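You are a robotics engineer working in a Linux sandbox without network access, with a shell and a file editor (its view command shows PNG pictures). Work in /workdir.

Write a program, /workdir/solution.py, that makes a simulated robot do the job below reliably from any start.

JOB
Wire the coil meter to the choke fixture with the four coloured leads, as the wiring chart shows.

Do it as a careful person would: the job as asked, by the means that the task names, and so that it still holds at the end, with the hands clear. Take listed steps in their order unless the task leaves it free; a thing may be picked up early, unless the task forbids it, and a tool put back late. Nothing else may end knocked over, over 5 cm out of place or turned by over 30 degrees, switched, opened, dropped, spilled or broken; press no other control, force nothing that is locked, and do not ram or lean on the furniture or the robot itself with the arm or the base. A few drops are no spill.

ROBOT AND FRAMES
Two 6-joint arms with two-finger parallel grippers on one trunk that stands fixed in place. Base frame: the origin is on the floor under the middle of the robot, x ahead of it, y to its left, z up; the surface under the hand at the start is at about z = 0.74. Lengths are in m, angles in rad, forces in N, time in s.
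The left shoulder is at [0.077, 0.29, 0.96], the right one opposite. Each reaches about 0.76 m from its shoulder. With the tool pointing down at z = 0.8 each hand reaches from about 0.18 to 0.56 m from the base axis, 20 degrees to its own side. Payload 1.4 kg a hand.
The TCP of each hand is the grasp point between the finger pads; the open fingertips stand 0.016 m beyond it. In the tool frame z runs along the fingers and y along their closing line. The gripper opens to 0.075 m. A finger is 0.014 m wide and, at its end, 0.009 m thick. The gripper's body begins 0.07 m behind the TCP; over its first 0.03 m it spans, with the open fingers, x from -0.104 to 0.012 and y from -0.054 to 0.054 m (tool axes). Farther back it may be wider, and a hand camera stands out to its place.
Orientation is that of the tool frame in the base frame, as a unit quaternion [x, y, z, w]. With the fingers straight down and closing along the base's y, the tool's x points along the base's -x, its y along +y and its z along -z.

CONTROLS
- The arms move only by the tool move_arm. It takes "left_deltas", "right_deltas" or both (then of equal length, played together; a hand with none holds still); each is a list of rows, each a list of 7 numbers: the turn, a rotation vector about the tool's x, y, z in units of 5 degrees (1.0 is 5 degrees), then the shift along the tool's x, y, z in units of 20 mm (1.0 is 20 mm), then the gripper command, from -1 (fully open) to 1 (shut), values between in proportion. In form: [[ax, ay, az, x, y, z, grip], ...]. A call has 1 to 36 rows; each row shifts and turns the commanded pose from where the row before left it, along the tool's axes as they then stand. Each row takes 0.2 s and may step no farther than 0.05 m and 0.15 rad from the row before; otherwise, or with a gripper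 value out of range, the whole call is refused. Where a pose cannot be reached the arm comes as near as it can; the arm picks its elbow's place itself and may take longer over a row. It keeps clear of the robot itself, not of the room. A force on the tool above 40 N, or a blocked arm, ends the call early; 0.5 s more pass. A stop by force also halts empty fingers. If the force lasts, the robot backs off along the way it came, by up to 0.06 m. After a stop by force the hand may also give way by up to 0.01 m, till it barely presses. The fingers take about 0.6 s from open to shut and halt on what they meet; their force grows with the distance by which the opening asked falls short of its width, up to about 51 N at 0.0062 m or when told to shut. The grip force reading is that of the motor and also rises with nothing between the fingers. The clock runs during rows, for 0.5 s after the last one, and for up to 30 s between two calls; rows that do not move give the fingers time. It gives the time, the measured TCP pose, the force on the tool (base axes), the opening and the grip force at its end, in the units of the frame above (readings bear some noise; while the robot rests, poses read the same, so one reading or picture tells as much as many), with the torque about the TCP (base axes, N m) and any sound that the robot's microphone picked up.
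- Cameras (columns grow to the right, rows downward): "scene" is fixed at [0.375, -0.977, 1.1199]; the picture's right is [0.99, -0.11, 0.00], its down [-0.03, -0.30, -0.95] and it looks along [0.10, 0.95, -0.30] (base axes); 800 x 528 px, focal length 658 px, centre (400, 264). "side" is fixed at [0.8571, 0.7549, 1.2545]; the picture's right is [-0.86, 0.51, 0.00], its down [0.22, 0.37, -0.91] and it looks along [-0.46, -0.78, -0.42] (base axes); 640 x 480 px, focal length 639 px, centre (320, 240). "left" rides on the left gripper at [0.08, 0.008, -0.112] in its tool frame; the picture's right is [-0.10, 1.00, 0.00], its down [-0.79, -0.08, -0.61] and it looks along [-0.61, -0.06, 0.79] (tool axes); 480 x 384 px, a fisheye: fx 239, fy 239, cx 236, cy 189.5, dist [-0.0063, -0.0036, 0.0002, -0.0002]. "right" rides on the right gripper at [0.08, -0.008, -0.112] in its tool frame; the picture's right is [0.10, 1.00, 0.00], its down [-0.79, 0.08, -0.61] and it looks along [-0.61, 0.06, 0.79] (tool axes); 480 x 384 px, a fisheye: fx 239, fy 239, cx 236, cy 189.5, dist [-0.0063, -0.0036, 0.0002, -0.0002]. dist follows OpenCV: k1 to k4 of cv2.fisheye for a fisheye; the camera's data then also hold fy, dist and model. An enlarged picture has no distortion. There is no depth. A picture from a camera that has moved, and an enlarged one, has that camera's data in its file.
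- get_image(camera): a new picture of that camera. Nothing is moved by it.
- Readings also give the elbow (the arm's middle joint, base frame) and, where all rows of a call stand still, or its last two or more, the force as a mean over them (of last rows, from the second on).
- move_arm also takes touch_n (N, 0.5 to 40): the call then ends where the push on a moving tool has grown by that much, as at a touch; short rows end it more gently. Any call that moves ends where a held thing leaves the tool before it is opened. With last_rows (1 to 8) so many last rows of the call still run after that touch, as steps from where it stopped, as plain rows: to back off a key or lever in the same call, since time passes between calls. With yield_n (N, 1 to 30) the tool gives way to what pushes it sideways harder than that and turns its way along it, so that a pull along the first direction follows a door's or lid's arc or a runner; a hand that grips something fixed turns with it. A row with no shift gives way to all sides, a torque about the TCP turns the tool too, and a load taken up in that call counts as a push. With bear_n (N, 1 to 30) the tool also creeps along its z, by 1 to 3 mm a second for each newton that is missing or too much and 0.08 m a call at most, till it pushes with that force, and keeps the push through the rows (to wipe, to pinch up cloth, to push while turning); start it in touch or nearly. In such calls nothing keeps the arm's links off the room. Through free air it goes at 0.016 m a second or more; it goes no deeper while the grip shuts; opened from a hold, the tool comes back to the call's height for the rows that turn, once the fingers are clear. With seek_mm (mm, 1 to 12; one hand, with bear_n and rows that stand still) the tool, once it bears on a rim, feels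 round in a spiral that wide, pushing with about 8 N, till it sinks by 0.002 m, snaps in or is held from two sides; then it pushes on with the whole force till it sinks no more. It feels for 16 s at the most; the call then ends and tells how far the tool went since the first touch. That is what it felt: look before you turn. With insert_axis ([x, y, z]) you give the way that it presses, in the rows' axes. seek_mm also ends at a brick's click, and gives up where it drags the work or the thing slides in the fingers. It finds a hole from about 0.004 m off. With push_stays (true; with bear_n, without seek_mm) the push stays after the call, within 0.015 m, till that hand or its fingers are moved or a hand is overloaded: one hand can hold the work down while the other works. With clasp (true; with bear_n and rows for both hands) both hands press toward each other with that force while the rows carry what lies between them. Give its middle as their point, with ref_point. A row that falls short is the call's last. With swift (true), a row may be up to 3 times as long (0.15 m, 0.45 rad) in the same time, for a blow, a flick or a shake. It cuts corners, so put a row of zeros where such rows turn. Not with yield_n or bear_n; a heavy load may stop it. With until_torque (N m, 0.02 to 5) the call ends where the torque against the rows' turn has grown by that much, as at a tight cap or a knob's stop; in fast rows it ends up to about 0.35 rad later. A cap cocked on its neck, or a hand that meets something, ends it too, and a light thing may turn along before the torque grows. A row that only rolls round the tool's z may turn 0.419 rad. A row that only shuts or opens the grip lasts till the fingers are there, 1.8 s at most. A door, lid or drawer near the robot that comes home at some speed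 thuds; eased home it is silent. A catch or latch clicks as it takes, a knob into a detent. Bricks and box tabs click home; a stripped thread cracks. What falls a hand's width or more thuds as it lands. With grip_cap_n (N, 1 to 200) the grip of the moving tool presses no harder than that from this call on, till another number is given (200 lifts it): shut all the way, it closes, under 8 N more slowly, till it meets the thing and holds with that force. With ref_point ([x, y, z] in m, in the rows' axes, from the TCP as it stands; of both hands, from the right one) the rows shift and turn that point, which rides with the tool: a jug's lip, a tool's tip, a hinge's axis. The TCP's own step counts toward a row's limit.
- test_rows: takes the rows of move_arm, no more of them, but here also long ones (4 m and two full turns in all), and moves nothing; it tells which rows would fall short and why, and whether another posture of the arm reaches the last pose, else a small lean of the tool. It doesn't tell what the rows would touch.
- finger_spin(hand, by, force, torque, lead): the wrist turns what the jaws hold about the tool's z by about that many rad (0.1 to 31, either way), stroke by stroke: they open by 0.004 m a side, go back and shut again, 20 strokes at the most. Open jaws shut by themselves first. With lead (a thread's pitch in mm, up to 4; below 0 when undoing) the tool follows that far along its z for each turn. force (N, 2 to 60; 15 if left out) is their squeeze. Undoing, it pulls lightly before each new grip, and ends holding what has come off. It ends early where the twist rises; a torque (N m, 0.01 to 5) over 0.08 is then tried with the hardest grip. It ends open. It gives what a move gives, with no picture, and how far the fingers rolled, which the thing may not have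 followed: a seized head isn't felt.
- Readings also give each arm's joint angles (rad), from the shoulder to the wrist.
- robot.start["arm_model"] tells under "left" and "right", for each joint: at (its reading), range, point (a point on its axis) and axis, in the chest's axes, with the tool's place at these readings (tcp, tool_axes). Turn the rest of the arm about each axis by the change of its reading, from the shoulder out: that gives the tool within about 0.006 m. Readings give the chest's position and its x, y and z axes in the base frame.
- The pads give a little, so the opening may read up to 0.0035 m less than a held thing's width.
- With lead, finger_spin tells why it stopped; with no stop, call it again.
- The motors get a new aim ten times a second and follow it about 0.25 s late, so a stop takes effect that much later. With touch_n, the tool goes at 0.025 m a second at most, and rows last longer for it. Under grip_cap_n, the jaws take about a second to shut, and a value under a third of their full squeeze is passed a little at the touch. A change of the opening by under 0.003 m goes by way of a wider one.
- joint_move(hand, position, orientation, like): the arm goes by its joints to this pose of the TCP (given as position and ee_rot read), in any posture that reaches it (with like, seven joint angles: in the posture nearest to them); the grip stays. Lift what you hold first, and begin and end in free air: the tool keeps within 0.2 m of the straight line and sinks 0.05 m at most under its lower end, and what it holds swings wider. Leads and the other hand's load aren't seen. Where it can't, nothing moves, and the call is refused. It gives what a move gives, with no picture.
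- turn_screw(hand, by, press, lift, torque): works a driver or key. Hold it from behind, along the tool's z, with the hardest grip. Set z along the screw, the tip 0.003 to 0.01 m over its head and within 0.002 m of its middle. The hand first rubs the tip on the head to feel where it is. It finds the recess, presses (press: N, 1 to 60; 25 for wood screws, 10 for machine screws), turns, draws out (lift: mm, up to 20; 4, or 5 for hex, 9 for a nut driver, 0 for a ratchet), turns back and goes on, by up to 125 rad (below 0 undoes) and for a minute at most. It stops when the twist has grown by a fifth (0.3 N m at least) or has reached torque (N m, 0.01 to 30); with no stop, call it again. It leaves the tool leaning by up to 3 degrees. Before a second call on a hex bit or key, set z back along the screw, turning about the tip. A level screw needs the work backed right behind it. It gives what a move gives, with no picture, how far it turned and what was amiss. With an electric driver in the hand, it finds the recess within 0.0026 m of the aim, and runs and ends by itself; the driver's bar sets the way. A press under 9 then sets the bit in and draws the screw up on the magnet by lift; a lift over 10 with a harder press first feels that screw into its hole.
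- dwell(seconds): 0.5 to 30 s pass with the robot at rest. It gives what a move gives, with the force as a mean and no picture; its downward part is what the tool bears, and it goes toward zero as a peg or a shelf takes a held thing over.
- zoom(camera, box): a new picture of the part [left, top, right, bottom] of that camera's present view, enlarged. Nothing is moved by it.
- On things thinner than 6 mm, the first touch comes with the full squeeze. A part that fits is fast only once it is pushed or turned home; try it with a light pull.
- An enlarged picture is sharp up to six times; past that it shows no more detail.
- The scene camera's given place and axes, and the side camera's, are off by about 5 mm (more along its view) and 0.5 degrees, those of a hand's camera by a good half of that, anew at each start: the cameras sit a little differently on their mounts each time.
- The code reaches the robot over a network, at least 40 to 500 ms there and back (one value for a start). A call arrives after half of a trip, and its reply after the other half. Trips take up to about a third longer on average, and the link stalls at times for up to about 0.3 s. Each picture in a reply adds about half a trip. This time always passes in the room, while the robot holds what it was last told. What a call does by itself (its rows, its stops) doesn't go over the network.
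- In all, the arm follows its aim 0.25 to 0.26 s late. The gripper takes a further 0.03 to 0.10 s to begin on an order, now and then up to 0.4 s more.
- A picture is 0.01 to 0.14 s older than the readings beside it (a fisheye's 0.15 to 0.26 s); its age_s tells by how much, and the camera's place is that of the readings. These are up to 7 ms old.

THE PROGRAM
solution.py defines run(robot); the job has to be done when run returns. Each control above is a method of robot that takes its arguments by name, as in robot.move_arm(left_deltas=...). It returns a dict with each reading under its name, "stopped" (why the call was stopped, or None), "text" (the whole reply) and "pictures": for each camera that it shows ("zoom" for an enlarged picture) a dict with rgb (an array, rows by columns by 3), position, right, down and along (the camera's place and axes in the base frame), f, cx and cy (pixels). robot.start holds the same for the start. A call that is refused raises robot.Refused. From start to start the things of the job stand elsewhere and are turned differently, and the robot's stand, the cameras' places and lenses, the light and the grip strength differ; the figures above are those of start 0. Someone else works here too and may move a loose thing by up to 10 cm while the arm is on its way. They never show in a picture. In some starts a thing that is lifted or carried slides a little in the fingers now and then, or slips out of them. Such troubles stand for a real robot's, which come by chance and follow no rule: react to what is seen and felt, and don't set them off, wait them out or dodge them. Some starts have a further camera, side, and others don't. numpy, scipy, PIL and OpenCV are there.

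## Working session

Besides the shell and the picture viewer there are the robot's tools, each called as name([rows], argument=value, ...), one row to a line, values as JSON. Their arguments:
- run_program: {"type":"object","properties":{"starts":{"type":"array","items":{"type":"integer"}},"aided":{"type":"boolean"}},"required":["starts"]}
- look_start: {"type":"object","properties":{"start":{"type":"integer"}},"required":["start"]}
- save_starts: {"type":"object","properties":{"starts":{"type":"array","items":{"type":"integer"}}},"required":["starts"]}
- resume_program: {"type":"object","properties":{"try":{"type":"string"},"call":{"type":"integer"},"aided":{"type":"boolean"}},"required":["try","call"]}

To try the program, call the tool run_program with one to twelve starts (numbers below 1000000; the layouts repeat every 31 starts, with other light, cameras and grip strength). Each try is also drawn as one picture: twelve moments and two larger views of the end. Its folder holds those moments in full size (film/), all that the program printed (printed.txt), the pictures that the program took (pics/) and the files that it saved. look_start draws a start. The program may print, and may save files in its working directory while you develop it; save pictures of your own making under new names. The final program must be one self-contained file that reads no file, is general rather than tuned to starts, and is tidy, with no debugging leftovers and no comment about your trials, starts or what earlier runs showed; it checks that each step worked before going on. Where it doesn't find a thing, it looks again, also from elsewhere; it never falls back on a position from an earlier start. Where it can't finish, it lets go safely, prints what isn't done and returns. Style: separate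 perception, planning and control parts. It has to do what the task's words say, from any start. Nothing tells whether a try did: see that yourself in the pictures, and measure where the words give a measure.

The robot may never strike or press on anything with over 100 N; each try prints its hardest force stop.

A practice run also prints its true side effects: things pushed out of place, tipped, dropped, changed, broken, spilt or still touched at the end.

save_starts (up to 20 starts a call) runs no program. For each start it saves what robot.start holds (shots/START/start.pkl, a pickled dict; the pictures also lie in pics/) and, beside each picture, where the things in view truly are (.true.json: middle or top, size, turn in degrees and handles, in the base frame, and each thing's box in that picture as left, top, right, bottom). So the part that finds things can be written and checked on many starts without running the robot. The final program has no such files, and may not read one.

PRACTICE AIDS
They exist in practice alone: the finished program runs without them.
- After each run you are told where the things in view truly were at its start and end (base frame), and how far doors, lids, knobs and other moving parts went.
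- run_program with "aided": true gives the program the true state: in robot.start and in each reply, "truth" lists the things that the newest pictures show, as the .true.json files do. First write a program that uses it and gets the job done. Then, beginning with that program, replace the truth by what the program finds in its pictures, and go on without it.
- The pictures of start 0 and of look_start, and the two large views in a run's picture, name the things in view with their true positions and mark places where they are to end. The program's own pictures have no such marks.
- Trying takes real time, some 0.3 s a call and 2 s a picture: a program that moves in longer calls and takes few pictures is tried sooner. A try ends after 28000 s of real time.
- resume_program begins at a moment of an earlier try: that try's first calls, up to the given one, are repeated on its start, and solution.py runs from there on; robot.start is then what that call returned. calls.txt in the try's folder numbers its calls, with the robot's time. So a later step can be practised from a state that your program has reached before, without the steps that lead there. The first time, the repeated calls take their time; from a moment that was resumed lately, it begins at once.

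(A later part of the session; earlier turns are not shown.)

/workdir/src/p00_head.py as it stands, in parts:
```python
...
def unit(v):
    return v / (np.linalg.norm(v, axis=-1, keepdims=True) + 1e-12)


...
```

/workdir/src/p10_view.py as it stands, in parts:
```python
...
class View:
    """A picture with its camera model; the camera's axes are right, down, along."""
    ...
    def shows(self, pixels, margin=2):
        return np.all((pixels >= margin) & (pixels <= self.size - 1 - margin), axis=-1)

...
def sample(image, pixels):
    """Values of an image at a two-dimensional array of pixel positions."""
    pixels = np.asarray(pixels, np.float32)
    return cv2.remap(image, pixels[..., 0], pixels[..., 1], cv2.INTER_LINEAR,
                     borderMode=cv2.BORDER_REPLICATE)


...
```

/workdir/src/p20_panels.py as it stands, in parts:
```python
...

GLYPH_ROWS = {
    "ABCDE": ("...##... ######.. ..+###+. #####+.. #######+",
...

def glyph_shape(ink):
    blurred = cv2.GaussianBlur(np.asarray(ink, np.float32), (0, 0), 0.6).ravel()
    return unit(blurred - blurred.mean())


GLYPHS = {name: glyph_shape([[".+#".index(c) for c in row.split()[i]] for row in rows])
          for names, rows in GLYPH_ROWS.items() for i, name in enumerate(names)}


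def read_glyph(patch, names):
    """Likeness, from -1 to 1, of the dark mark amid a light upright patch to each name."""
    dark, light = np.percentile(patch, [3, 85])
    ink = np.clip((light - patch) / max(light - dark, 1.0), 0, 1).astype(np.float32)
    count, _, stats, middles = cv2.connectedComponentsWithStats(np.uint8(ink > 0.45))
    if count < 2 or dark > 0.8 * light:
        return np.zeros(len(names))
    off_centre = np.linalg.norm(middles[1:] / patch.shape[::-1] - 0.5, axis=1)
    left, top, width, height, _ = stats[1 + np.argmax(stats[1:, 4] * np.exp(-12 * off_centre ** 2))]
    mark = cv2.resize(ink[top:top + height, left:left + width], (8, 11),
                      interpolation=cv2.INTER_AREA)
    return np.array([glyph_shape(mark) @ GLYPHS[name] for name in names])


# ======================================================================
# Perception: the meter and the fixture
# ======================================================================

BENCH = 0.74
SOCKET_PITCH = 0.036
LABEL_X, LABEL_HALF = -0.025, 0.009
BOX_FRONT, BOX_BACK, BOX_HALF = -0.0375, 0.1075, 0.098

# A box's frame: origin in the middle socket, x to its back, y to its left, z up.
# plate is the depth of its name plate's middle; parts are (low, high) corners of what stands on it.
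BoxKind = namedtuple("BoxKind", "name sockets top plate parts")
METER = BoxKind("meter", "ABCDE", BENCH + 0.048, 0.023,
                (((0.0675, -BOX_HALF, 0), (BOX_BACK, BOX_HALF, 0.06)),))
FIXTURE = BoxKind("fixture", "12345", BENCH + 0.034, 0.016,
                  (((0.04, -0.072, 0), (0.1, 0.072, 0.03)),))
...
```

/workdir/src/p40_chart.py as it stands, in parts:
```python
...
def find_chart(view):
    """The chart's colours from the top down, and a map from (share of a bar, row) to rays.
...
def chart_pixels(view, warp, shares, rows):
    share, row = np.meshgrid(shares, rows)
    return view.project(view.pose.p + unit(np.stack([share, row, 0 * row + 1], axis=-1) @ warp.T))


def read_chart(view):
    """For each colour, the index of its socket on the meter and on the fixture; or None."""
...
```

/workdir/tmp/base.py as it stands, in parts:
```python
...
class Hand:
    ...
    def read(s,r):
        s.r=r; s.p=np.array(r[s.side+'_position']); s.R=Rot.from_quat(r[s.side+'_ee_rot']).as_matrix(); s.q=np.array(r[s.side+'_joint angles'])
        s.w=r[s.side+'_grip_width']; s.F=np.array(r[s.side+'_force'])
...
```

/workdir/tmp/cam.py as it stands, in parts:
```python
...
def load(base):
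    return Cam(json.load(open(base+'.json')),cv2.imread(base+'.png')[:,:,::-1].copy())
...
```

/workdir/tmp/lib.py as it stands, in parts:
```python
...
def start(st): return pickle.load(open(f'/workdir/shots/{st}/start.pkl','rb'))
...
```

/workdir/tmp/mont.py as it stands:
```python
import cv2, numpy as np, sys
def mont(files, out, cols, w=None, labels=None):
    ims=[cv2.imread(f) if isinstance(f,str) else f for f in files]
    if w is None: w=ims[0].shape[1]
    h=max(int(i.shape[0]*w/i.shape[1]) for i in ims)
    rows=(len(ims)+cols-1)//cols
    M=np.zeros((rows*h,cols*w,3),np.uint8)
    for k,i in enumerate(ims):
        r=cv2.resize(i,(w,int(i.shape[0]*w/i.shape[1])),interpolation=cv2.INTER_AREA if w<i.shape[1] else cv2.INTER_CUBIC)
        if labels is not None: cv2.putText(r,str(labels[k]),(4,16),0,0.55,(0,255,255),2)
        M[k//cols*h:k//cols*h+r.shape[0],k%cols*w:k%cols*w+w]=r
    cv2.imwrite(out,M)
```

```bash
cd /workdir; cat src/p30_plugs.py src/p40_chart.py src/p50_chain.py
```

```text
# ======================================================================
# Perception: the fingers
# ======================================================================

# A finger's outline as its camera sees it: tool x, distance out from the pad, tool z.
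FINGER_CORNERS = 1e-3 * np.array([[7.6, 15.95, -36.2], [5.9, 7.47, -11.35], [6.2, 2.58, 14.8],
                                  [6.2, 0, 14.8], [-6.7, 0, 14.8], [-28, 0, -15.2]])


def finger_edges(opening):
    edges = []
    for side in (-1, 1):
        corners = (FINGER_CORNERS + [0, opening / 2, 0]) * [1, side, 1]
        for k, count, out in ((0, 16, (0, side, 0)), (1, 16, (0, side, 0)), (2, 3, (0, 0, 1)),
                              (4, 16, (0, -side, 0))):
            run = corners[k + 1] - corners[k]
            edges += [(corners[k] + share * run, unit(run), out)
                      for share in np.linspace(0, 1, count + 4)[2:-2]]
    return np.array(edges).transpose(1, 0, 2)


def locate_camera(view, opening):
    """Where a hand camera truly sits, from its view of the fingers (all in the tool frame)."""
    points, tangents, rising = finger_edges(opening)
    image = 50 * np.log(view.rgb.max(axis=2) + 15)
    _, normals = edge_normals(view, points, tangents, rising)
    ahead, sideways = unit(-view.pose.p), np.array([0.0, 1.0, 0.0])
    grid = np.stack(np.meshgrid(np.arange(-18, 19, 2), *[np.arange(-12, 13)] * 2), axis=-1)
    shifts = 1e-3 * grid.reshape(-1, 3) @ [ahead, np.cross(ahead, sideways), sideways]
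    pixels = view.project(points + shifts[:, None])
    smooth = cv2.GaussianBlur(image, (0, 0), 1.5)
    contrast = sample(smooth, pixels + 2.5 * normals) - sample(smooth, pixels - 2.5 * normals)
    guess = Pose(shifts[np.clip(contrast, -20, 20).mean(axis=1).argmax()])
    fit = fit_outline(view, image,
                      lambda pose: (pose.apply(points), tangents, rising, np.ones(len(points))),
                      guess, [0.01] * 3 + [1e-5] * 3, [4, 3, 2, 1.5], 4)
    return view.pose.p - fit.pose.p if fit.met.mean() > 0.55 else None


# ======================================================================
# Perception: the plugs
# ======================================================================

# A plug's frame: origin where the pin leaves the body, z along the pin.
PLUG_RADIUS, PLUG_LENGTH, SLEEVE_LENGTH = 0.0065, 0.03, 0.01
PIN_RADIUS, PIN_LENGTH = 0.00185, 0.014
COLOURS = ("red", "yellow", "blue", "green")


def tint(rgb, colour):
    """How strongly pixels have a lead's colour: about 50 on the lead, under 10 elsewhere."""
    r, g, b = np.moveaxis(rgb, -1, 0)
    excess = {"red": r - np.maximum(g, b) - 1.5 * np.maximum(g - b, 0),
              "yellow": np.minimum(r, g) - b - np.abs(r - g),
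              "blue": b - np.maximum(r, g),
              "green": 1.3 * (g - np.maximum(r, b))}[colour]
    return (100 * np.maximum(excess, 0) / (np.maximum(np.maximum(r, g), b) + 15)).astype(np.float32)


def coloured(rgb, colour):
    """From 0 to 1: whether pixels belong to a lead of this colour."""
    return np.clip((tint(rgb, colour) - 12) / 16, 0, 1)


def lying_plug(place, pin_heading):
    """The pose of a plug on its side, with x upwards."""
    pin = bearing(pin_heading)
    return Pose(place, np.column_stack([UP, np.cross(pin, UP), pin]))


def plug_outline(eye, pose, bare, with_pin):
    """A plug's silhouette as seen from the eye; its body's sides show for the length bare."""
    eye = pose.local(eye)
    distance = np.hypot(*eye[:2])
    near, side = bearing(heading(eye)), bearing(heading(eye) + np.pi / 2)
    edges = []
    for sign in (-1, 1):
        across = sign * side
        edges += [(PLUG_RADIUS * (across + near * PLUG_RADIUS / distance) - z * UP, UP, -across)
                  for z in np.arange(0.0015, bare - 0.001, 0.001)]
        edges += [(across * (0.004 - 0.0012 * share) - (PLUG_LENGTH + share * SLEEVE_LENGTH) * UP,
                   UP, -across) for share in np.linspace(0.25, 0.85, 6)]
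        if with_pin:
            edges += [(PIN_RADIUS * across + z * UP, UP, -across) for z in np.linspace(0.003, 0.01, 6)]
        for z, outwards, shares in ((0, 1, np.linspace(0.42, 0.8, 6)),
                                    (-PLUG_LENGTH, -1, np.linspace(0.68, 0.78, 3))):
            half = -near if outwards * (eye[2] - z) > 0 else near
            for share in shares:
                out = share * across + np.sqrt(1 - share ** 2) * half
                edges.append((0.92 * PLUG_RADIUS * out + z * UP, np.cross(UP, out), -outwards * UP))
    points, tangents, rising = np.array(edges).transpose(1, 0, 2)
    return pose.apply(points), tangents @ pose.R.T, rising @ pose.R.T, np.ones(len(points))


def fit_plug(view, colour, guess, spread, bare=PLUG_LENGTH):
    """Fit a plug to its colour's edges first, and then to the sharper edges of brightness."""
    scale = view.scale_at(guess.p)
    wide = max(3.0, 0.0022 * scale)
    fit = fit_outline(view, tint(view.rgb, colour),
                      lambda pose: plug_outline(view.pose.p, pose, bare, False),
                      guess, spread, [wide, 0.7 * wide, max(0.4 * wide, 2.5), 2.5], 2.0)
    if scale < 3000:
        return fit
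    brightness = 50 * np.log(view.rgb @ np.float32([0.3, 0.59, 0.11]) + 15)
    sharp = fit_outline(view, brightness, lambda pose: plug_outline(view.pose.p, pose, bare, True),
                        fit.pose, np.minimum(spread, [0.0006] * 3 + [0.02] * 3), [2.5, 2, 1.5], 2.5,
                        either_way=True)
    return fit._replace(pose=sharp.pose)


def plug_patch():
    """Points in a plug's y-z plane with weights: positive where its colour is, else negative."""
    def block(ys, zs, weight):
        y, z = (v.ravel() for v in np.meshgrid(ys, zs))
        return np.column_stack([0 * y, y, z, np.full(len(y), weight / len(y))])

    return np.vstack([
        block(np.linspace(-0.0045, 0.0045, 7), np.linspace(-0.028, -0.002, 18), 0.85),
        block([-0.001, 0, 0.001], np.linspace(-0.044, -0.032, 9), 0.15),
        block(np.linspace(-0.005, 0.005, 7), np.linspace(0.003, 0.013, 8), -0.4),
        block([-0.0115, -0.01, 0.01, 0.0115], np.linspace(-0.028, -0.002, 14), -0.4),
        block([-0.0075, -0.006, 0.006, 0.0075], np.linspace(-0.042, -0.034, 6), -0.2)])


PLUG_PATCH = plug_patch()


def plug_likeness(view, mask, poses):
    """From 0 to 1: how well a colour mask shows a plug at each pose, seen from its x side."""
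    pixels = view.project([pose.apply(PLUG_PATCH[:, :3]) for pose in poses])
    return sample(mask, pixels) @ PLUG_PATCH[:, 3]


def plug_guesses(view, colour, level):
    """Likely poses of plugs that lie on a level anywhere in a view from above."""
    plan = Plan(view, level + PLUG_RADIUS, 0.00125)
    mask = plan.of(coloured(view.rgb, colour)) * plan.valid
    thick = cv2.GaussianBlur(mask, (0, 0), 0.0035 / plan.cell)
    cells = np.argwhere(thick > 0.55)
    if not len(cells):
        return []
    cells = cells[::1 + len(cells) // 4000]
    headings = np.radians(np.arange(0, 360, 7.5))
    scores = []
    for pin in headings:
        offsets = lying_plug(bearing(pin) * PLUG_LENGTH / 2, pin).apply(PLUG_PATCH[:, :3])
        scores.append(sample(mask, cells[:, None, ::-1] + offsets[:, :2] / plan.cell)
                      @ PLUG_PATCH[:, 3])
    best, pins = np.zeros(mask.shape), np.zeros(mask.shape)
    best[tuple(cells.T)] = np.max(scores, axis=0)
    pins[tuple(cells.T)] = headings[np.argmax(scores, axis=0)]
    return [(best[cell], lying_plug(plan.points[cell] + bearing(pins[cell]) * PLUG_LENGTH / 2,
                                    pins[cell]))
            for cell in peaks(best, 0.007 / plan.cell, 0.55)[:6]]


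def find_held_plug(view, colour, guess):
    """The plug between the fingers, which may have slid or swung there; None if it is gone."""
    middle = guess.apply([0, 0, -0.012])
    poses = [guess.turned(rotation(swing * guess.R[:, 1]), middle) @ Pose([0, aside, slide])
             for swing in np.radians([0, -15, 15, -30, 30, -45, 45])
             for slide in np.arange(-0.016, 0.0161, 0.001) for aside in (0, -0.001, 0.001)]
    cost = np.array([0.1 * guess.gap(pose)[1] + 2 * guess.gap(pose)[0] for pose in poses])
    likeness = plug_likeness(view, coloured(view.rgb, colour), poses) - cost
    if likeness.max() < 0.45:
        return None
    pose = poses[likeness.argmax()]
    moved = guess.gap(pose)[0] > 0.0025 or guess.gap(pose)[1] > 0.1
    eye, tip = pose.local([view.pose.p, FINGER_CORNERS[3]])
    bare = -(eye + (tip - eye) * eye[0] / (eye[0] - tip[0]))[2] - 0.0005
    spread = [0.003 if moved else 0.0005, 0.002, 0.004, 0.03, 0.2 if moved else 0.04, 1e-4]
    fit = fit_plug(view, colour, pose, spread, min(bare, PLUG_LENGTH))
    return fit.pose if fit.met.mean() > 0.4 else None


# ======================================================================
# Perception: the wiring chart
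# ======================================================================

def bar_candidates(view, colour):
    """End points of the largest long, straight patches of a colour."""
    count, labels, stats, _ = cv2.connectedComponentsWithStats(
        np.uint8(coloured(view.rgb, colour) > 0.6))
    bars = []
    for k in 1 + np.argsort(-stats[1:, 4])[:5]:
        pixels = np.argwhere(labels == k)[:, ::-1]
        middle = pixels.mean(axis=0)
        if len(pixels) > 60:
            _, spread, axes = np.linalg.svd(pixels - middle, full_matrices=False)
            along = (pixels - middle) @ axes[0]
            if 4 * spread[1] < spread[0] < 20 * spread[1]:
                bars.append(np.array([pixels[along < along.min() + 2].mean(axis=0),
                                      pixels[along > along.max() - 2].mean(axis=0)]))
    return bars


def find_chart(view):
    """The chart's colours from the top down, and a map from (share of a bar, row) to rays.

    The rays are given in a level frame that looks towards the chart: right, down, ahead.
    """
    best, least = None, 0.06
    for bars in itertools.product(*[bar_candidates(view, colour) for colour in COLOURS]):
        rays = view.rays(np.array(bars))
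        ahead = unit(rays.mean(axis=(0, 1)))
        right = unit(np.cross(ahead, UP))
        frame = np.array([right, np.cross(ahead, right), ahead])
        flat = rays @ frame.T
        flat = flat[..., :2] / np.maximum(flat[..., 2:], 0.05)
        flat = np.array([bar[np.argsort(bar[:, 0])] for bar in flat])
        order = np.argsort(flat[..., 1].mean(axis=1))
        grid = np.array([(end, row) for row in range(4) for end in (0, 1)], float)
        warp, _ = cv2.findHomography(flat[order].reshape(-1, 2), grid)
        if warp is not None and abs(np.linalg.det(warp)) > 1e-9:
            misses = cv2.perspectiveTransform(flat[order].reshape(1, -1, 2), warp)[0] - grid
            error = np.abs(misses * [1, 0.25]).max()
            if error < least:
                warp = np.linalg.inv(warp)
                warp *= np.sign(warp[2] @ [0.5, 1.5, 1])
                best, least = ([COLOURS[k] for k in order], frame.T @ warp), error
    return best


def chart_pixels(view, warp, shares, rows):
    share, row = np.meshgrid(shares, rows)
    return view.project(view.pose.p + unit(np.stack([share, row, 0 * row + 1], axis=-1) @ warp.T))


def read_chart(view):
    """For each colour, the index of its socket on the meter and on the fixture; or None."""
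    chart = find_chart(view)
    if chart is None:
        return None
    colours, warp = chart
    wiring = {colour: {} for colour in colours}
    for kind, share in ((METER, -0.17), (FIXTURE, 1.17)):
        for row, colour in enumerate(colours):
            pixels = chart_pixels(view, warp, share + np.linspace(-0.13, 0.13, 48),
                                  row + np.linspace(-0.5, 0.5, 48))
            likeness = read_glyph(sample(view.green, pixels), kind.sockets)
            second, first = np.sort(likeness)[-2:]
            if first < 0.65 or first < second + 0.05 or not view.shows(pixels[24, 24]):
                return None
            wiring[colour][kind] = int(likeness.argmax())
        if len({ends[kind] for ends in wiring.values()}) < len(colours):
            return None
    return wiring


# ======================================================================
# Planning: the arm's joints
# ======================================================================

class Chain:
    """Kinematics of one arm: a swivel, three parallel hinges and two crossing wrist axes."""

    SQUARE = np.array([0, 0, np.pi / 2, 0, np.pi / 2, 0])

    def __init__(self, model, chest):
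        used = [i for i, (low, high) in enumerate(model["range"]) if high > low]
        self.limits = np.array(model["range"], float)[used]
        self.zero = np.array(model["at"], float)[used]
        self.points = chest.apply(np.array(model["point"], float)[used])
        self.axes = unit(np.array(model["axis"], float)[used]) @ chest.R.T
        self.tool = chest @ Pose(model["tcp"], nearest_rotation(np.array(model["tool_axes"]).T))
        self.tool, self.points, self.axes = self.links(self.SQUARE)
        self.zero = self.SQUARE
        self.points[:, 1] = self.points[0, 1]
        self.axes = np.round(self.axes)
        self.crossing = np.array([self.points[4, 0], self.points[0, 1], self.points[5, 2]])

    def links(self, q):
        """The tool's pose, and a point on each joint's axis with that axis."""
        moved, points, axes = Pose(np.zeros(3)), [], []
        for point, axis, angle in zip(self.points, self.axes, q - self.zero):
            points.append(moved.apply(point))
            axes.append(moved.R @ axis)
            moved = moved.turned(rotation(axes[-1] * angle), points[-1])
        return moved @ self.tool, np.array(points), np.array(axes)

    def pose(self, q):
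        return self.links(q)[0]

    def jacobian(self, q, point):
        """How a point on the tool shifts, and how the tool turns, with each joint."""
        _, points, axes = self.links(q)
        return np.vstack([np.cross(axes, point - points).T, axes.T])

    def angles(self, pose):
        """Joint angles for a pose, elbow up; out of reach the elbow comes out straight."""
        def planar(v):
            return complex(v[2], v[0])

        swivel, shoulder, elbow, wrist = self.points[:4]
        turn = pose.R @ self.tool.R.T
        crossing = pose.p + turn @ (self.crossing - self.tool.p)
        q1 = heading(crossing - swivel) * self.axes[0, 2]
        undo = rotation(-q1 * self.axes[0])
        hinge, sideways, roll = self.axes[3:]
        pointing, across = undo @ turn @ roll, (undo @ turn).T @ hinge
        q5 = np.arcsin(np.clip(pointing @ np.cross(sideways, roll), -1, 1))
        q6 = np.arctan2(np.cross(across, hinge) @ roll, across @ hinge)
        pitch = np.angle(planar(pointing) / planar(roll))
        reach = (planar(undo @ (crossing - swivel) + swivel - shoulder)
                 - np.exp(1j * pitch) * planar(self.crossing - wrist))
        upper, fore = planar(elbow - shoulder), planar(wrist - elbow)
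        cosine = (abs(reach) ** 2 - abs(upper) ** 2 - abs(fore) ** 2) / (2 * abs(upper * fore))
        q3 = np.arccos(np.clip(cosine, -1, 1)) - np.angle(fore / upper)
        q2 = np.angle(reach / (upper + np.exp(1j * q3) * fore))
        return self.zero + [q1, q2, q3, wrap(pitch - q2 - q3), q5, q6]
```

```bash
cd /workdir; cat tmp/lib.py; echo ------; cat tmp/base.py; echo ------; cat tmp/exp9.py; echo -----; cat tmp/t7.py; echo ----; cat tmp/t12.py; echo ---; cat tmp/t5.py
```

```text
import sys,pickle,json,time,glob,os
sys.path.insert(0,'/workdir/tmp')
exec(''.join(open(f).read() for f in sorted(glob.glob('/workdir/src/p[0-8]*.py'))))
np.set_printoptions(precision=3,suppress=True,linewidth=200)
from mont import mont
def start(st): return pickle.load(open(f'/workdir/shots/{st}/start.pkl','rb'))
def things(st):
    T={}
    for f in glob.glob(f'/workdir/shots/{st}/pics/*.true.json'):
        for t in json.load(open(f))['things']: T[(t['name'],tuple(t['centre']))]=t
    return list(T.values())
def true_box(T,kind):
    m=[t for t in T if kind.name in t['name']]
    if not m: return None
    m=m[0]; az=np.radians(m['yaw']+90); c=np.array(m['centre'])-0.035*bearing(az); c[2]=kind.top
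    return Pose(c,rotation(az*UP))
def dots(v,px,col=(255,0,255),im=None,k=1):
    if im is None: im=cv2.resize(v.rgb.clip(0,255).astype(np.uint8)[:,:,::-1].copy(),None,fx=k,fy=k,interpolation=cv2.INTER_CUBIC)
    for p in (np.asarray(px).reshape(-1,2)+.5)*k-.5:
        if np.abs(p).max()<1e4: cv2.circle(im,tuple(np.round(p*16).astype(int).tolist()),14,col,-1,cv2.LINE_AA,4)
    return im
------
import numpy as np, time, pickle, sys
sys.path.insert(0,'/workdir/tmp')
from scipy.spatial.transform import Rotation as Rot
from kin import *
from cam import *
np.set_printoptions(precision=4,suppress=True,linewidth=200)
LOG=[]
class Hand:
    def __init__(s,robot,side):
        s.robot=robot; s.side=side; s.read(robot.start); s.cp=s.p.copy(); s.cR=s.R.copy(); s.grip=-1.0
    def read(s,r):
        s.r=r; s.p=np.array(r[s.side+'_position']); s.R=Rot.from_quat(r[s.side+'_ee_rot']).as_matrix(); s.q=np.array(r[s.side+'_joint angles'])
        s.w=r[s.side+'_grip_width']; s.F=np.array(r[s.side+'_force'])
    def rows(s,p,R,step=0.03,turn=0.12,n=1):
        rv=Rot.from_matrix(s.cR.T@R).as_rotvec(); n=max(n,int(np.ceil(max(np.linalg.norm(p-s.cp)/step,np.linalg.norm(rv)/turn))))
        out=[]; d=(p-s.cp)/n; Rc=s.cR
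        for i in range(n):
            out.append([*(rv/n/np.radians(5)),*(Rc.T@d/0.02),s.grip]); Rc=Rc@rotm(rv/n)
        return [[float(x) for x in r] for r in out]
    def go(s,p,R=None,step=0.03,turn=0.12,n=1,tag='',still=0,**kw):
        R=s.cR if R is None else R; p=np.array(p,float); t=time.time()
        rows=s.rows(p,R,step,turn,n)+[[0,0,0,0,0,0,s.grip]]*still
        r=s.robot.move_arm(**{s.side+'_deltas':rows},**kw); s.read(r); s.cp=p; s.cR=R
        print(f'{tag} clk {r["clock"]} p',s.p,'err mm',((s.p-p)*1000).round(1),'deg',np.degrees(Rot.from_matrix(s.R@R.T).as_rotvec()).round(1),'F',s.F,'w',s.w,r[s.side+'_gripper_force'],'q',s.q[[0,1,3,4,5,6]],r['stopped'],f'{time.time()-t:.1f}s',flush=True)
        if r['stopped'] or kw: print('    TEXT',[l for l in r['text'].split('\n') if not l.startswith(('left_','right_','chest','clock'))])
        return r
    def width(s,w): s.grip=float(np.clip(1-2*w/0.075,-1,1))
    def pic(s,box=None,tag=''):
        r=s.robot.get_image(camera=s.side) if box is None else s.robot.zoom(camera=s.side,box=box)
        LOG.append((tag,s.side,s.p,s.R,s.q,s.w,r)); pickle.dump(LOG,open('log.pkl','wb'))
        return r
def truth(r,name): return [t for t in r['truth'] if t['name']==name]
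------
import sys; sys.path.insert(0,'/workdir/tmp')
from base import *
from lib import *
K=np.array([80,80,80,10,10,10.])
def run(robot):
    sys.stdout=open('log.txt','w')
    T=robot.start; H=Hand(robot,'left'); H.grip=1.0
    d=start(2); C=Chain(d['arm_model']['left'],Pose(d['chest position'],np.array(d['chest axes']).T))
    M=Pose(d['left_position'],Rotation.from_quat(d['left_ee_rot']).as_matrix()).inverse()@View(d['pictures']['left']).pose; M.p=np.array([80.9,7.8,-111.3])/1000
    H.cp=np.array([0.395,0.1285,0.833]); H.cR=tool(0,np.radians(60))
    a=np.radians(60); z=np.array([np.sin(a),0,np.cos(a)]); x=np.array([np.cos(a),0,-np.sin(a)])
    tb=true_box(things(2),METER)
    S={'plug':Pose(np.array([-0.0067,0,0.0148])+0.002*x+0.0195*z,np.column_stack([x,np.cross(z,x),z])),'box':Pose(tb.p+[-.0015,-.005,-.0015],rotation(np.radians([-5.1,-.3,3.1]))@tb.R)}
    def now(): return Pose(H.p,H.R)
    def look(tag):
        r=H.pic([136,15,336,215],tag=tag); v=View(r['pictures']['zoom']); v.pose=M
        h=find_held_plug(v,'blue',S['plug']) if H.w<0.02 else None
        if h is not None: S['plug']=S['plug']@Pose(S['plug'].local(h.p)*[0,1,1])
        v.pose=now()@M; b=fit_box(v,METER,align_box(v,METER,S['box'],0.01))
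        if b.met>120: S['box']=b.pose
        P=S['box'].inverse()@now()@S['plug']
        print('LOOK',tag,b.met,h is not None,'box',(S['box'].p*1000).round(1),'tip',((P.apply([0,0,PIN_LENGTH])-socket_place(3))*1000).round(2),'axis',np.degrees(P.R[:2,2]).round(1),[(t['centre'],t['tilt']) for t in truth(r,'blue plug') if t['centre'][2]>0.77],flush=True)
    def aim(height):
        P=now()@S['plug']; down=-S['box'].R[:,2]
        G=now().turned(turn_onto(P.R[:,2],down),P.p)
        return G.shifted(S['box'].apply(socket_place(3)+[0,0,height+PIN_LENGTH])-P.p)
    def send(qc,tag,n=1):
        c=C.pose(qc); q0=C.angles(now()); rows=H.rows(c.p,c.R,n=n)+[[0,0,0,0,0,0,H.grip]]
        r=robot.move_arm(left_deltas=rows); H.read(r); H.cp,H.cR=c.p,c.R
        q=C.angles(now()); print(tag,'moved',((q-q0)*1000).round(0),'lag',((qc-q)*1000).round(0),'F',H.F,r['stopped'] or '',flush=True)
    def cmd(): return C.angles(Pose(H.cp,H.cR))
    q0=cmd()+[0,-0.04,-0.02,0,0,0]; pat=np.array([1,1,-1,1,1,1])
    send(q0+0.02*pat,'step')
    LAG=np.array([2,3,3,4,3,3])*1e-3; S['sign']=pat*1.0
    def settle(G,tag):
        e=C.angles(G)-C.angles(now()); go=np.abs(e)>0.0012; sg=np.where(go,np.sign(e),S['sign'])
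        send(cmd()+e*go+LAG*(sg-S['sign']),tag); S['sign']=sg
        print('   left',(((now()@S['plug']).apply([0,0,PIN_LENGTH])-(G@S['plug']).apply([0,0,PIN_LENGTH]))*1000).round(1))
    look('start')
    for h in (0.008,0.004,0.002,0.002):
        settle(aim(h),'align'); look('align')
    bias=cmd()-C.angles(now())-LAG*S['sign']; G0=aim(0.0); down=-S['box'].R[:,2]
    sg=np.sign(C.angles(G0.shifted(0.01*down))-C.angles(G0))
    def press(depth,F,tag):
        G=G0.shifted(depth*down); q=C.angles(G)
        send(q+bias+LAG*sg+C.jacobian(q,(G@S['plug']).p)[:3].T@F/K,tag,n=3)
        P=G0@S['plug']; print('     moved',((now()@S['plug']).apply([0,0,PIN_LENGTH])-P.apply([0,0,PIN_LENGTH]))*1000,np.degrees(rotation_vector(H.R@G0.R.T)).round(1))
    for depth,f in ((0.003,0),(0.006,1.5),(0.01,3),(0.0135,5),(0.0135,8),(0.0135,12)):
        press(depth,f*down,f'press {f}'); look(f'press {f}')
        if f==0: c=Cam(d['pictures']['side']); uv=c.project(np.array([0.403,0.129,0.80])); robot.zoom(camera='side',box=[int(uv[0]-50),int(uv[1]-40),int(uv[0]+50),int(uv[1]+40)])
    sg=sg*0
    for F in ([0,0,0],[0,0,3],[0,0,5],[0,0,0]):
        press(0.0135,np.array(F,float),f'push {F}')
    look('pulled')
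    H.width(0.03); H.go(H.cp,tag='open',still=1)
    H.go(H.cp-0.04*H.cR[:,2],tag='back')
    look('back')
    robot.get_image(camera='side')
-----
from lib import *
for st in range(0,31,2):
    d=start(st); T=things(st); s=f'{st}'
    for side,kind in (('left',METER),('right',FIXTURE)):
        v=View(d['pictures'][side]); t=time.time(); r=find_box(v,kind); tb=true_box(T,kind)
        s+=f' | {kind.name} {time.time()-t:.1f}s '+('None' if r is None else f'{r.met} {labels_agree(v,kind,r.pose)} {((r.pose.p-tb.p)*1000).round()} {np.degrees(rotation_vector(r.pose.R@tb.R.T)).round(1)}')
    print(s)
for st in (10,2,27):
    L=pickle.load(open(f'/workdir/runs/005_start{st}/log.pkl','rb'))
    for k,(tag,side,p,R,q,w,r) in enumerate(L):
        if tag=='fixed': continue
        kind=METER if 'meter' in tag else FIXTURE; v=View(list(r['pictures'].values())[0]); tb=true_box(things(st),kind)
        t=time.time(); f=find_box(v,kind); t1=time.time()-t; t=time.time()
        g=fit_box(v,kind,align_box(v,kind,tb,0.025)); t2=time.time()-t
        print(st,kind.name,list(r['pictures'])[0],f'{t1:.1f}s',None if f is None else (f.met,labels_agree(v,kind,f.pose)),f'{t2:.2f}s',g.met,((g.pose.p-tb.p)*1000).round(1),np.degrees(rotation_vector(g.pose.R@tb.R.T)).round(1),(np.sqrt(np.diag(g.doubt))*[1e3,1e3,1e3,57,57,57]).round(2))
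----
from lib import *
tiles=[]
views=[('s%d%s'%(st,c),View(start(st)['pictures'][c])) for st in range(31) for c in ('scene','side') if c in start(st)['pictures']]
for run in ('004_start2','004_start21','005_start10','005_start27'):
    views+=[(run+tag,View(list(r['pictures'].values())[0])) for tag,side,p,R,q,w,r in pickle.load(open(f'../runs/{run}/log.pkl','rb')) if tag.startswith(('hover','choke'))]
for n,v in views:
    c=find_chart(v)
    if c is None: continue
    w=read_chart(v); print(n,c[0],w and [METER.sockets[e[METER]]+FIXTURE.sockets[e[FIXTURE]] for e in w.values()])
    im=sample(v.rgb,chart_pixels(v,c[1],np.linspace(-.5,1.5,400),np.linspace(-1,4,300))).astype(np.uint8)[:,:,::-1].copy()
    for u in (-.3,-.04,1.04,1.3): cv2.line(im,(int((u+.5)*200),0),(int((u+.5)*200),300),(255,0,255))
    tiles.append(im)
mont(tiles[:6]+tiles[-6:],'a.png',4)
---
import sys,pickle,json
exec(open('/workdir/tmp/t1.py').read().split("if __name__")[0])
L=pickle.load(open('runs/005_start10/log.pkl','rb')); G={}
for k,tag,names in ((0,'coil meter','ABCDE'),(12,'choke fixture','12345')):
    r=L[k][-1]; v=View(r['pictures']['zoom']); m=[t for t in r['truth'] if t['name']==tag][0]; az=np.radians(m['yaw']+90)
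    c=np.array(m['centre'])-0.035*bearing(az); c[2]=0.785
    g,sc=coarse(v,Pose(c,rotation(az*UP))); ps,met=fit_outline(v,v.green,outline,g,[.02]*3+[.1]*3,[4,4,3,2,2,1.5,1.5],4)
    for i,n in enumerate(names):
        a,b=np.meshgrid(np.linspace(.008,-.008,160),np.linspace(.008,-.008,160))
        im=sample(v.green,v.project(ps.apply(np.stack([b-0.025,a+(2-i)*.036,a*0],-1))))
        ink=np.clip((250-im)/(250-65),0,1); ys,xs=np.nonzero(ink>.5); print(n,(np.ptp(xs)+1)/10,(np.ptp(ys)+1)/10,(xs.min()+xs.max())/20-8,(ys.min()+ys.max())/20-8)
        G[n]=cv2.resize(ink[ys.min():ys.max()+1,xs.min():xs.max()+1],(8,11),interpolation=cv2.INTER_AREA)
for names in ('ABCDE','12345'):
    for row in range(11): print('    "'+' '.join(''.join('#' if x>.66 else '+' if x>.33 else '.' for x in G[n][row]) for n in names)+'",')
tiles=[]
for st in (3,17,26):
    d=pickle.load(open(f'shots/{st}/start.pkl','rb')); v=View(d['pictures']['scene'])
    for z in (0.74,):
        a,b=np.meshgrid(np.linspace(0.8,-0.8,640),np.linspace(1.0,-0.2,480)); im=sample(v.rgb,v.project(np.stack([b,a,a*0+z],-1)))
        for x in np.arange(-.2,1.01,.1): cv2.putText(im,f'{x:.1f}-',(0,int((1-x)*400)+4),0,.4,(255,255,0))
        tiles.append(im[:,:,::-1].astype(np.uint8))
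for st in (0,2,20):
    d=pickle.load(open(f'shots/{st}/start.pkl','rb')); v=View(d['pictures']['scene'])
    a,b=np.meshgrid(np.linspace(-0.2,0.44,640),np.linspace(1.15,0.67,480)); im=sample(v.rgb,v.project(np.stack([a,a*0-0.38,b],-1)))
    for x in np.arange(.7,1.15,.05): cv2.putText(im,f'{x:.2f}-',(0,int((1.15-x)*1000)+4),0,.4,(255,255,0))
    for x in np.arange(-.1,.41,.05): cv2.putText(im,f'|{x:.2f}',(int((x+.2)*1000),470),0,.4,(255,255,0))
    tiles.append(im[:,:,::-1].astype(np.uint8))
sys.path.insert(0,'tmp'); from mont import mont
mont(tiles,'tmp/a.png',3)
for st in range(31):
    for c in ('scene','side','left','right'):
        for t in json.load(open(f'shots/{st}/pics/000_{c}.true.json'))['things']:
            if 'chart' in t['name'] or 'bin' in t['name']: print(st,t); break
        else: continue
        break
```

View /workdir/start0/pics/000_side.png

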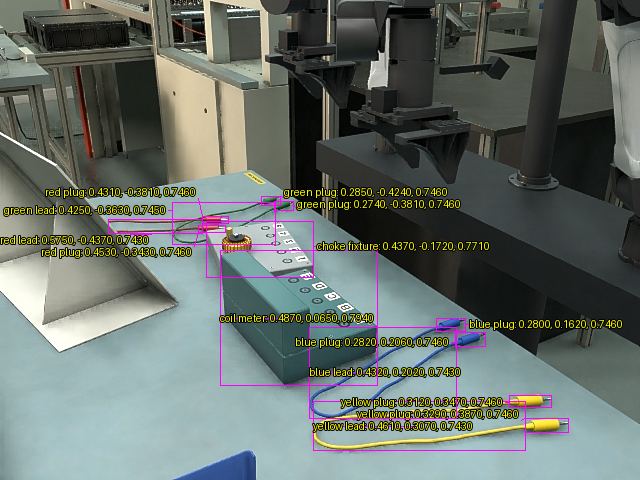

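View /workdir/start0/pics/000_scene.png

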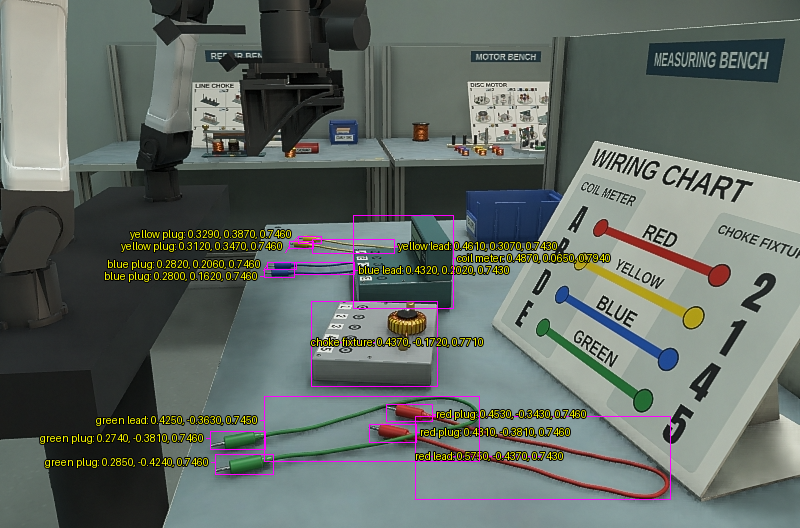

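```bash
cd /workdir/tmp; cat > t13.py <<'E'
from lib import *
tiles=[]
views=[('s%d%s'%(st,c),View(start(st)['pictures'][c])) for st in range(31) for c in ('scene','side') if c in start(st)['pictures']]
for run in ('004_start2','004_start21','005_start10','005_start27'):
    views+=[(run+tag,View(list(r['pictures'].values())[0])) for tag,side,p,R,q,w,r in pickle.load(open(f'../runs/{run}/log.pkl','rb')) if tag.startswith(('hover','choke'))]
ok=[]
for n,v in views:
    c=find_chart(v)
    if c is None: continue
    ok.append(n)
    col=[]
    for kind,share in ((METER,-0.19),(FIXTURE,1.18)):
        for row in range(4):
            px=chart_pixels(v,c[1],share+np.linspace(-0.1,0.1,48),row+np.linspace(-0.5,0.5,48))
            col.append(sample(v.rgb,px).astype(np.uint8)[:,:,::-1])
    tiles.append(np.hstack(col))
print(len(views),ok)
mont(tiles[:45],'a.png',3)
E
python t13.py; fc-list | head -20; python -c "
import pickle;d=pickle.load(open('/workdir/shots/0/start.pkl','rb'));print(d['arm_model']['left']);print(d.keys())"
```

```text
90 ['s0scene', 's1scene', 's1side', 's2scene', 's4side', 's5side', 's6scene', 's6side', 's7side', 's8side', 's9scene', 's9side', 's10side', 's11scene', 's12scene', 's12side', 's13scene', 's13side', 's14side', 's15scene', 's15side', 's16side', 's17side', 's18scene', 's18side', 's19side', 's20scene', 's21side', 's22scene', 's22side', 's23scene', 's24scene', 's24side', 's25scene', 's25side', 's26side', 's28side', 's29side', 's30scene', '004_start2hover']
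{'at': [0.53529, 0.26459, 0.0, 1.48615, 1.38841, 1.57062, 0.53355], 'range': [[-2.58309, 3.01942], [-1.53589, 2.05949], [0.0, 0.0], [0.03491, 3.05433], [-1.53589, 1.53589], [0.03491, 3.10669], [-2.05949, 2.05949]], 'point': [[0.06, 0.3, -0.0409], [0.0772, 0.2898, 0.0], [0.0772, 0.2898, 0.0], [0.1366, 0.2546, 0.2548], [0.3531, 0.1261, 0.27], [0.3873, 0.1059, 0.1961], [0.3534, 0.126, 0.1607]], 'axis': [[0.0, 0.0, -1.0], [0.5101, 0.8601, 0.0], [0.0, 0.0, 0.0], [0.5101, 0.8601, 0.0], [0.5101, 0.8601, 0.0], [0.8601, -0.5101, 0.0024], [-0.002, 0.0013, 1.0]], 'slides': [False, False, False, False, False, False, False], 'tcp': [0.3096, 0.1259, 0.0296], 'tool_axes': [[-1.0, 0.0017, -0.002], [0.0017, 1.0, -0.0013], [0.002, -0.0013, -1.0]]}
dict_keys(['stopped', 'text', 'clock', 'left_position', 'left_ee_rot', 'left_force', 'left_torque', 'left_grip_width', 'left_gripper_force', 'left_joint angles', 'left_elbow', 'right_position', 'right_ee_rot', 'right_force', 'right_torque', 'right_grip_width', 'right_gripper_force', 'right_joint angles', 'right_elbow', 'chest position', 'chest axes', 'pictures', 'arm_model'])bash: fc-list: command not found
```

View /workdir/tmp/a.png

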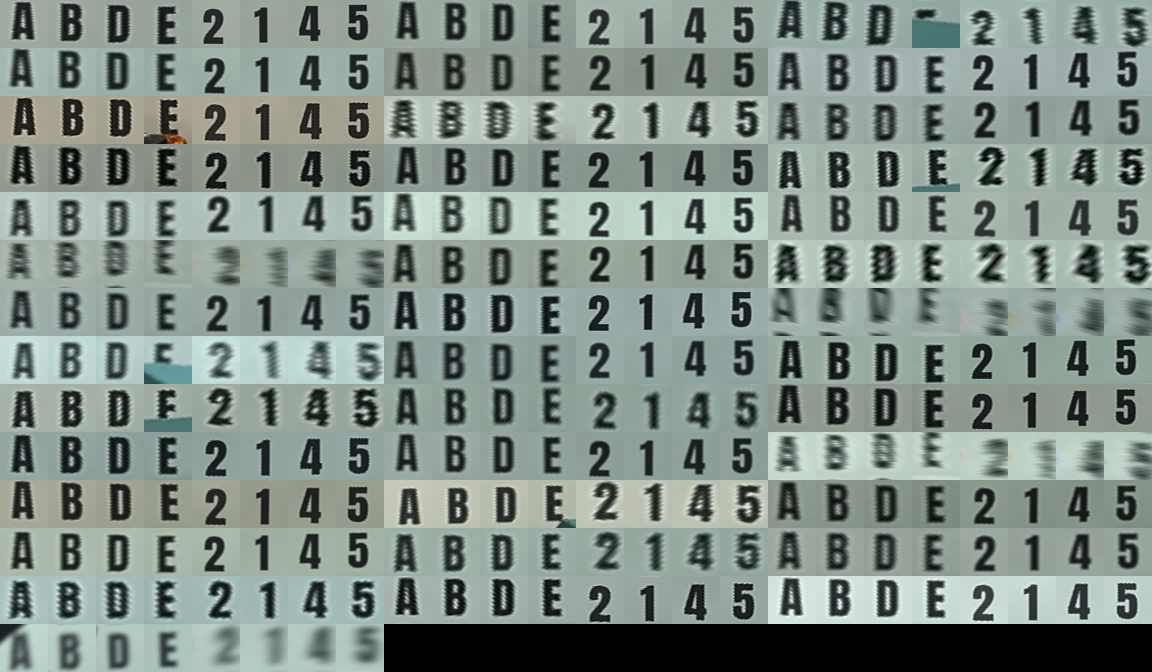

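```bash
cd /workdir/tmp; cat > t14.py <<'E'
from lib import *
acc={}
for st,c in ((0,'scene'),(6,'scene'),(9,'scene'),(18,'scene'),(20,'scene'),(24,'scene'),(25,'scene'),(30,'scene'),(29,'side'),(15,'scene')):
    v=View(start(st)['pictures'][c]); ch=find_chart(v)
    for names,share in (('ABDE',-0.19),('2145',1.18)):
        for row in range(4):
            im=sample(v.green,chart_pixels(v,ch[1],share+np.linspace(-0.1,0.1,192),row+np.linspace(-0.5,0.5,192)))
            dark,light=np.percentile(im,[3,85]); ink=np.clip((light-im)/(light-dark),0,1).astype(np.float32)
            n,_,stats,_=cv2.connectedComponentsWithStats(np.uint8(ink>.45)); l,t,w,h,_=stats[1+stats[1:,4].argmax()]
            acc.setdefault(names[row],[]).append(cv2.resize(ink[t:t+h,l:l+w],(8,11),interpolation=cv2.INTER_AREA))
G={k:np.median(v,axis=0) for k,v in acc.items()}
for names in ('ABDE','1245'):
    for row in range(11): print('    "'+' '.join(''.join('#' if x>.66 else '+' if x>.33 else '.' for x in G[n][row]) for n in names)+'",')
E
python t14.py
```

```text
    ".+####+. +#####+. +#####+. +######+",
    ".+####+. #######+ +######+ +######+",
    ".######. ###..##+ +##..### +###....",
    ".##+###. ###..##+ +##..### +###....",
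    ".##++##. #######. +##..### +####++.",
    ".##++##. #######. +##..### +######+",
    "+##+.##+ ###..##+ +##..### +###+...",
    "+###+##+ ###..### +##..### +###....",
    "+######+ ###..##+ +##+.### +###....",
    "###..### #######+ +######+ +######+",
    "+#+..+## +#####+. +#####+. +######+",
    "...+#### .+####+. ...####. +######+",
    "+####### +######+ ..#####. +######+",
    "######## ###+.### ..#####. +##.....",
    "...##### ###..### .+##+##. +#####+.",
    "...##### ....+##+ .##++##. +######+",
    "...##### ....###. .##.+##. +##..###",
    "...##### ..+###.. +##.+##. .....###",
    "...##### .+###... ###+###+ ###..###",
    "...##### .###.... ######## ###.+###",
    "...##### ######## ....###. +######+",
    "...##### ######## ....+##. .+####+.",
```

```bash
cd /workdir/src; python - <<'E'
s=open('p20_panels.py').read()
a=s.index('GLYPH_ROWS = {'); b=s.index('def read_glyph')
new='''def glyph_shape(ink):
    blurred = cv2.GaussianBlur(np.asarray(ink, np.float32), (0, 0), 0.6).ravel()
    return unit(blurred - blurred.mean())


def font(*rows):
    return {name: glyph_shape([[".+#".index(c) for c in row.split()[i]] for row in rows])
            for i, name in enumerate("ABCDE12345")}


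LABEL_FONT = font(
    "...##... ######.. ..+###+. #####+.. #######+ ..+##... .+####+. .+####+. ....##+. .######.",
    "..+##+.. #######. .######+ #######. #######+ +####... +######+ +######+ ...+##+. +##+++#.",
    "..####.. ##...+#+ +#+...## ##...##+ ##...... #+.##... ##+..+## +#+..### ...###+. +#+.....",
    "..#++#.. ##...+#+ ##...... ##....## ##...... ...##... .....+## .....+#+ ..##+#+. +#+.....",
    "..#+.#.. ##+++##. ##...... ##....## ##++.++. ...##... .....##+ ...+###. .+#.+#+. +######.",
    ".+#..#+. ######+. ##...... ##....## #######. ...##... ....###. ...+###. .+#.+#+. ###++###",
    ".##++##. ##...+#+ ##...... ##....## ##+++++. ...##... ..+##+.. .....##+ ##..+#+. .....+##",
    ".######. ##....## ##....++ ##....## ##...... ...##... .+##.... .+....## ######## ......##",
    "+#+..+#+ ##....## +##...## ##...##+ ##...... ...##... +##..... ##+..+## ++++###+ ##+..+##",
    "##....## #######+ .######. #######. ######## +++####+ ######## +######+ .....#+. +######+",
    "##....## ######+. ..+###.. #####+.. ######## ######## ######## ..####+. .....#+. .+####..")
CHART_FONT = font(
    ".+####+. +#####+. .+####+. +#####+. +######+ ...+#### .+####+. .+####+. ...####. +######+",
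    ".+####+. #######+ +######+ +######+ +######+ +####### +######+ +######+ ..#####. +######+",
    ".######. ###..##+ ###..### +##..### +###.... ######## ###+.### ###..### ..#####. +##.....",
    ".##+###. ###..##+ ###..### +##..### +###.... ...##### ###..### +++..### .+##+##. +#####+.",
    ".##++##. #######. ###..... +##..### +####++. ...##### ....+##+ ...+###+ .##++##. +######+",
    ".##++##. #######. ###..... +##..### +######+ ...##### ....###. ...####. .##.+##. +##..###",
    "+##+.##+ ###..##+ ###..... +##..### +###+... ...##### ..+###.. .....### +##.+##. .....###",
    "+###+##+ ###..### ###..### +##..### +###.... ...##### .+###... ###..### ###+###+ ###..###",
    "+######+ ###..##+ ###..### +##+.### +###.... ...##### .###.... ###..### ######## ###.+###",
    "###..### #######+ +######+ +######+ +######+ ...##### ######## +######+ ....###. +######+",
    "+#+..+## +#####+. .+####+. +#####+. +######+ ...##### ######## .+####+. ....+##. .+####+.")


'''
s=s[:a]+new+s[b:]
s=s.replace('def read_glyph(patch, names):','def read_glyph(patch, shapes, names):').replace('GLYPHS[name]','shapes[name]').replace('read_glyph(sample(view.green, pixels), kind.sockets)','read_glyph(sample(view.green, pixels), LABEL_FONT, kind.sockets)')
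open('p20_panels.py','w').write(s)
s=open('p40_chart.py').read()
s=s.replace('((METER, -0.17), (FIXTURE, 1.17))','((METER, -0.19), (FIXTURE, 1.18))').replace('np.linspace(-0.13, 0.13, 48)','np.linspace(-0.11, 0.11, 64)').replace('row + np.linspace(-0.5, 0.5, 48)','row + np.linspace(-0.5, 0.5, 64)').replace('pixels), kind.sockets)','pixels), CHART_FONT, kind.sockets)').replace('view.shows(pixels[24, 24])','view.shows(pixels[32, 32])')
open('p40_chart.py','w').write(s)
E
cd ../tmp; cat > t13.py <<'E'
from lib import *
views=[('s%d%s'%(st,c),View(start(st)['pictures'][c])) for st in range(31) for c in ('scene','side') if c in start(st)['pictures']]
for n,v in views:
    c=find_chart(v)
    if c is None: continue
    s=''
    for kind,share in ((METER,-0.19),(FIXTURE,1.18)):
        for row in range(4):
            px=chart_pixels(v,c[1],share+np.linspace(-0.11,0.11,64),row+np.linspace(-0.5,0.5,64))
            l=read_glyph(sample(v.green,px),CHART_FONT,kind.sockets); o=np.argsort(-l)
            s+=f' {kind.sockets[o[0]]}{l[o[0]]*100:3.0f}/{(l[o[0]]-l[o[1]])*100:2.0f}'
    print(f'{n:9s}',s,read_chart(v) is not None)
E
python t13.py
```

```text
s0scene    A 94/66 B 94/19 D 94/18 E 99/64 2 99/54 1 99/60 4 99/67 5 96/48 True
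s1scene    A 94/71 B 95/24 D 95/21 E 98/66 2 97/53 1 97/58 4 98/66 5 98/46 True
s1side     A 83/75 B 63/ 6 D 78/29 A 23/25 2 88/46 1 75/33 4 83/55 5 81/42 False
s2scene    A 97/79 B 97/28 D 96/24 E 98/65 2 98/54 1 99/60 4 98/66 5 98/45 True
s4side     A 95/71 B 96/34 D 94/23 E 98/65 2 98/52 1 97/57 4 98/69 5 97/46 True
s5side     A 93/75 B 93/35 D 95/25 E 97/55 2 98/53 1 99/61 4 97/68 5 97/45 True
s6scene    A 97/73 B 96/33 D 91/14 E 23/ 5 2 98/55 1100/62 4 99/69 5 97/47 False
s6side     A 87/68 B 67/23 D 79/22 E 94/68 2 97/50 1 95/52 4 96/64 5 96/48 True
s7side     A 90/81 B 90/37 D 89/16 E 96/56 2 98/53 1 96/55 4 98/65 5 95/46 True
s8side     A 93/75 B 92/29 D 94/32 E 98/66 2 97/54 1 98/60 4 98/65 5 97/46 True
s9scene    A 97/80 B 96/26 D 92/13 E 98/71 2 98/52 1 99/61 4 98/70 5 97/45 True
s9side     A 90/71 B 87/18 D 93/27 E 97/63 2 93/51 1 87/46 4 94/51 5 89/41 True
s10side    A 93/87 B 92/28 D 92/21 E 96/54 2 98/50 1 97/55 4 98/64 5 95/44 True
s11scene   A 91/81 B 92/35 D 94/23 E 97/57 2 98/51 1 98/58 4 98/67 5 97/46 True
s12scene   A 96/66 B 94/33 D 96/27 E 95/53 2 98/52 1 98/61 4 97/60 5 98/45 True
s12side    A 77/64 E 55/ 1 D 55/10 E 93/69 2 68/32 1 75/28 4 79/29 5 50/15 False
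s13scene   A 95/81 B 95/36 D 94/23 E 96/56 2 98/52 1 98/56 4 98/66 5 98/46 True
s13side    A 88/85 B 68/30 D 80/24 E 94/62 2 85/44 1 75/35 4 89/44 5 79/46 True
s14side    A 95/83 B 92/31 D 93/21 E 97/57 2 99/52 1 97/57 4 97/63 5 97/42 True
s15scene   A 97/74 B 96/25 D 93/17 E 99/64 2 97/56 1 95/58 4 98/62 5 97/48 True
s15side    A 74/61 E 34/ 2 E 46/13 E 80/63 1 47/14 1 64/15 4 67/23 1 41/ 5 False
s16side    A 92/88 B 90/29 D 89/20 C 59/10 2 88/44 1 91/45 4 90/52 5 75/45 False
s17side    A 95/80 B 95/29 D 91/16 E 98/62 2 98/54 1 96/57 4 97/63 5 95/45 True
s18scene   A 97/73 B 98/31 D 95/21 E 98/68 2 97/55 1 99/63 4 98/63 5 97/47 True
s18side    A 96/79 B 90/18 D 93/19 E 52/37 2 89/43 1 92/46 4 96/58 5 86/35 False
s19side    A 96/74 B 94/34 D 94/26 E 93/46 2 96/43 1 94/52 4 91/43 5 89/45 True
s20scene   A 97/79 B 96/29 D 96/23 E 99/68 2 98/52 1 99/62 4 98/63 5 97/46 True
s21side    A 97/78 B 93/22 D 96/24 E 98/64 2 98/54 1 99/62 4 97/60 5 98/45 True
s22scene   A 93/56 B 95/26 D 95/21 E 96/53 2 98/51 1 98/60 4 98/63 5 98/45 True
s22side    A 73/47 B 54/ 3 D 51/10 E 93/71 2 73/33 1 62/17 4 78/25 4 59/26 False
s23scene   A 97/75 B 92/28 D 96/33 E 98/67 2 98/53 1 97/59 4 98/66 5 98/46 True
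s24scene   A 96/79 B 94/26 D 96/29 E 56/ 8 2 95/53 1 93/48 4 97/64 5 92/45 False
s24side    A 92/74 B 88/22 D 95/22 E 97/60 2 98/51 1 97/59 4 98/64 5 97/45 True
s25scene   A 96/68 B 95/23 D 95/20 E 96/53 2 98/54 1 98/60 4 98/70 5 97/45 True
s25side    A 94/78 B 91/35 D 95/23 E 97/59 2 90/42 1 89/44 4 93/51 5 89/42 True
s26side    A 94/81 B 95/30 D 95/26 E 95/49 2 97/52 1 97/56 4 98/66 5 96/46 True
s28side    A 94/82 B 84/27 D 94/22 E 95/71 2 96/49 1 96/55 4 97/62 5 97/46 True
s29side    A 93/71 B 89/15 D 96/28 E 98/71 2 98/54 1 96/59 4 99/68 5 95/47 True
s30scene   A 96/78 B 95/31 D 93/19 E 98/63 2 98/54 1 98/60 4 98/63 5 96/45 True
```

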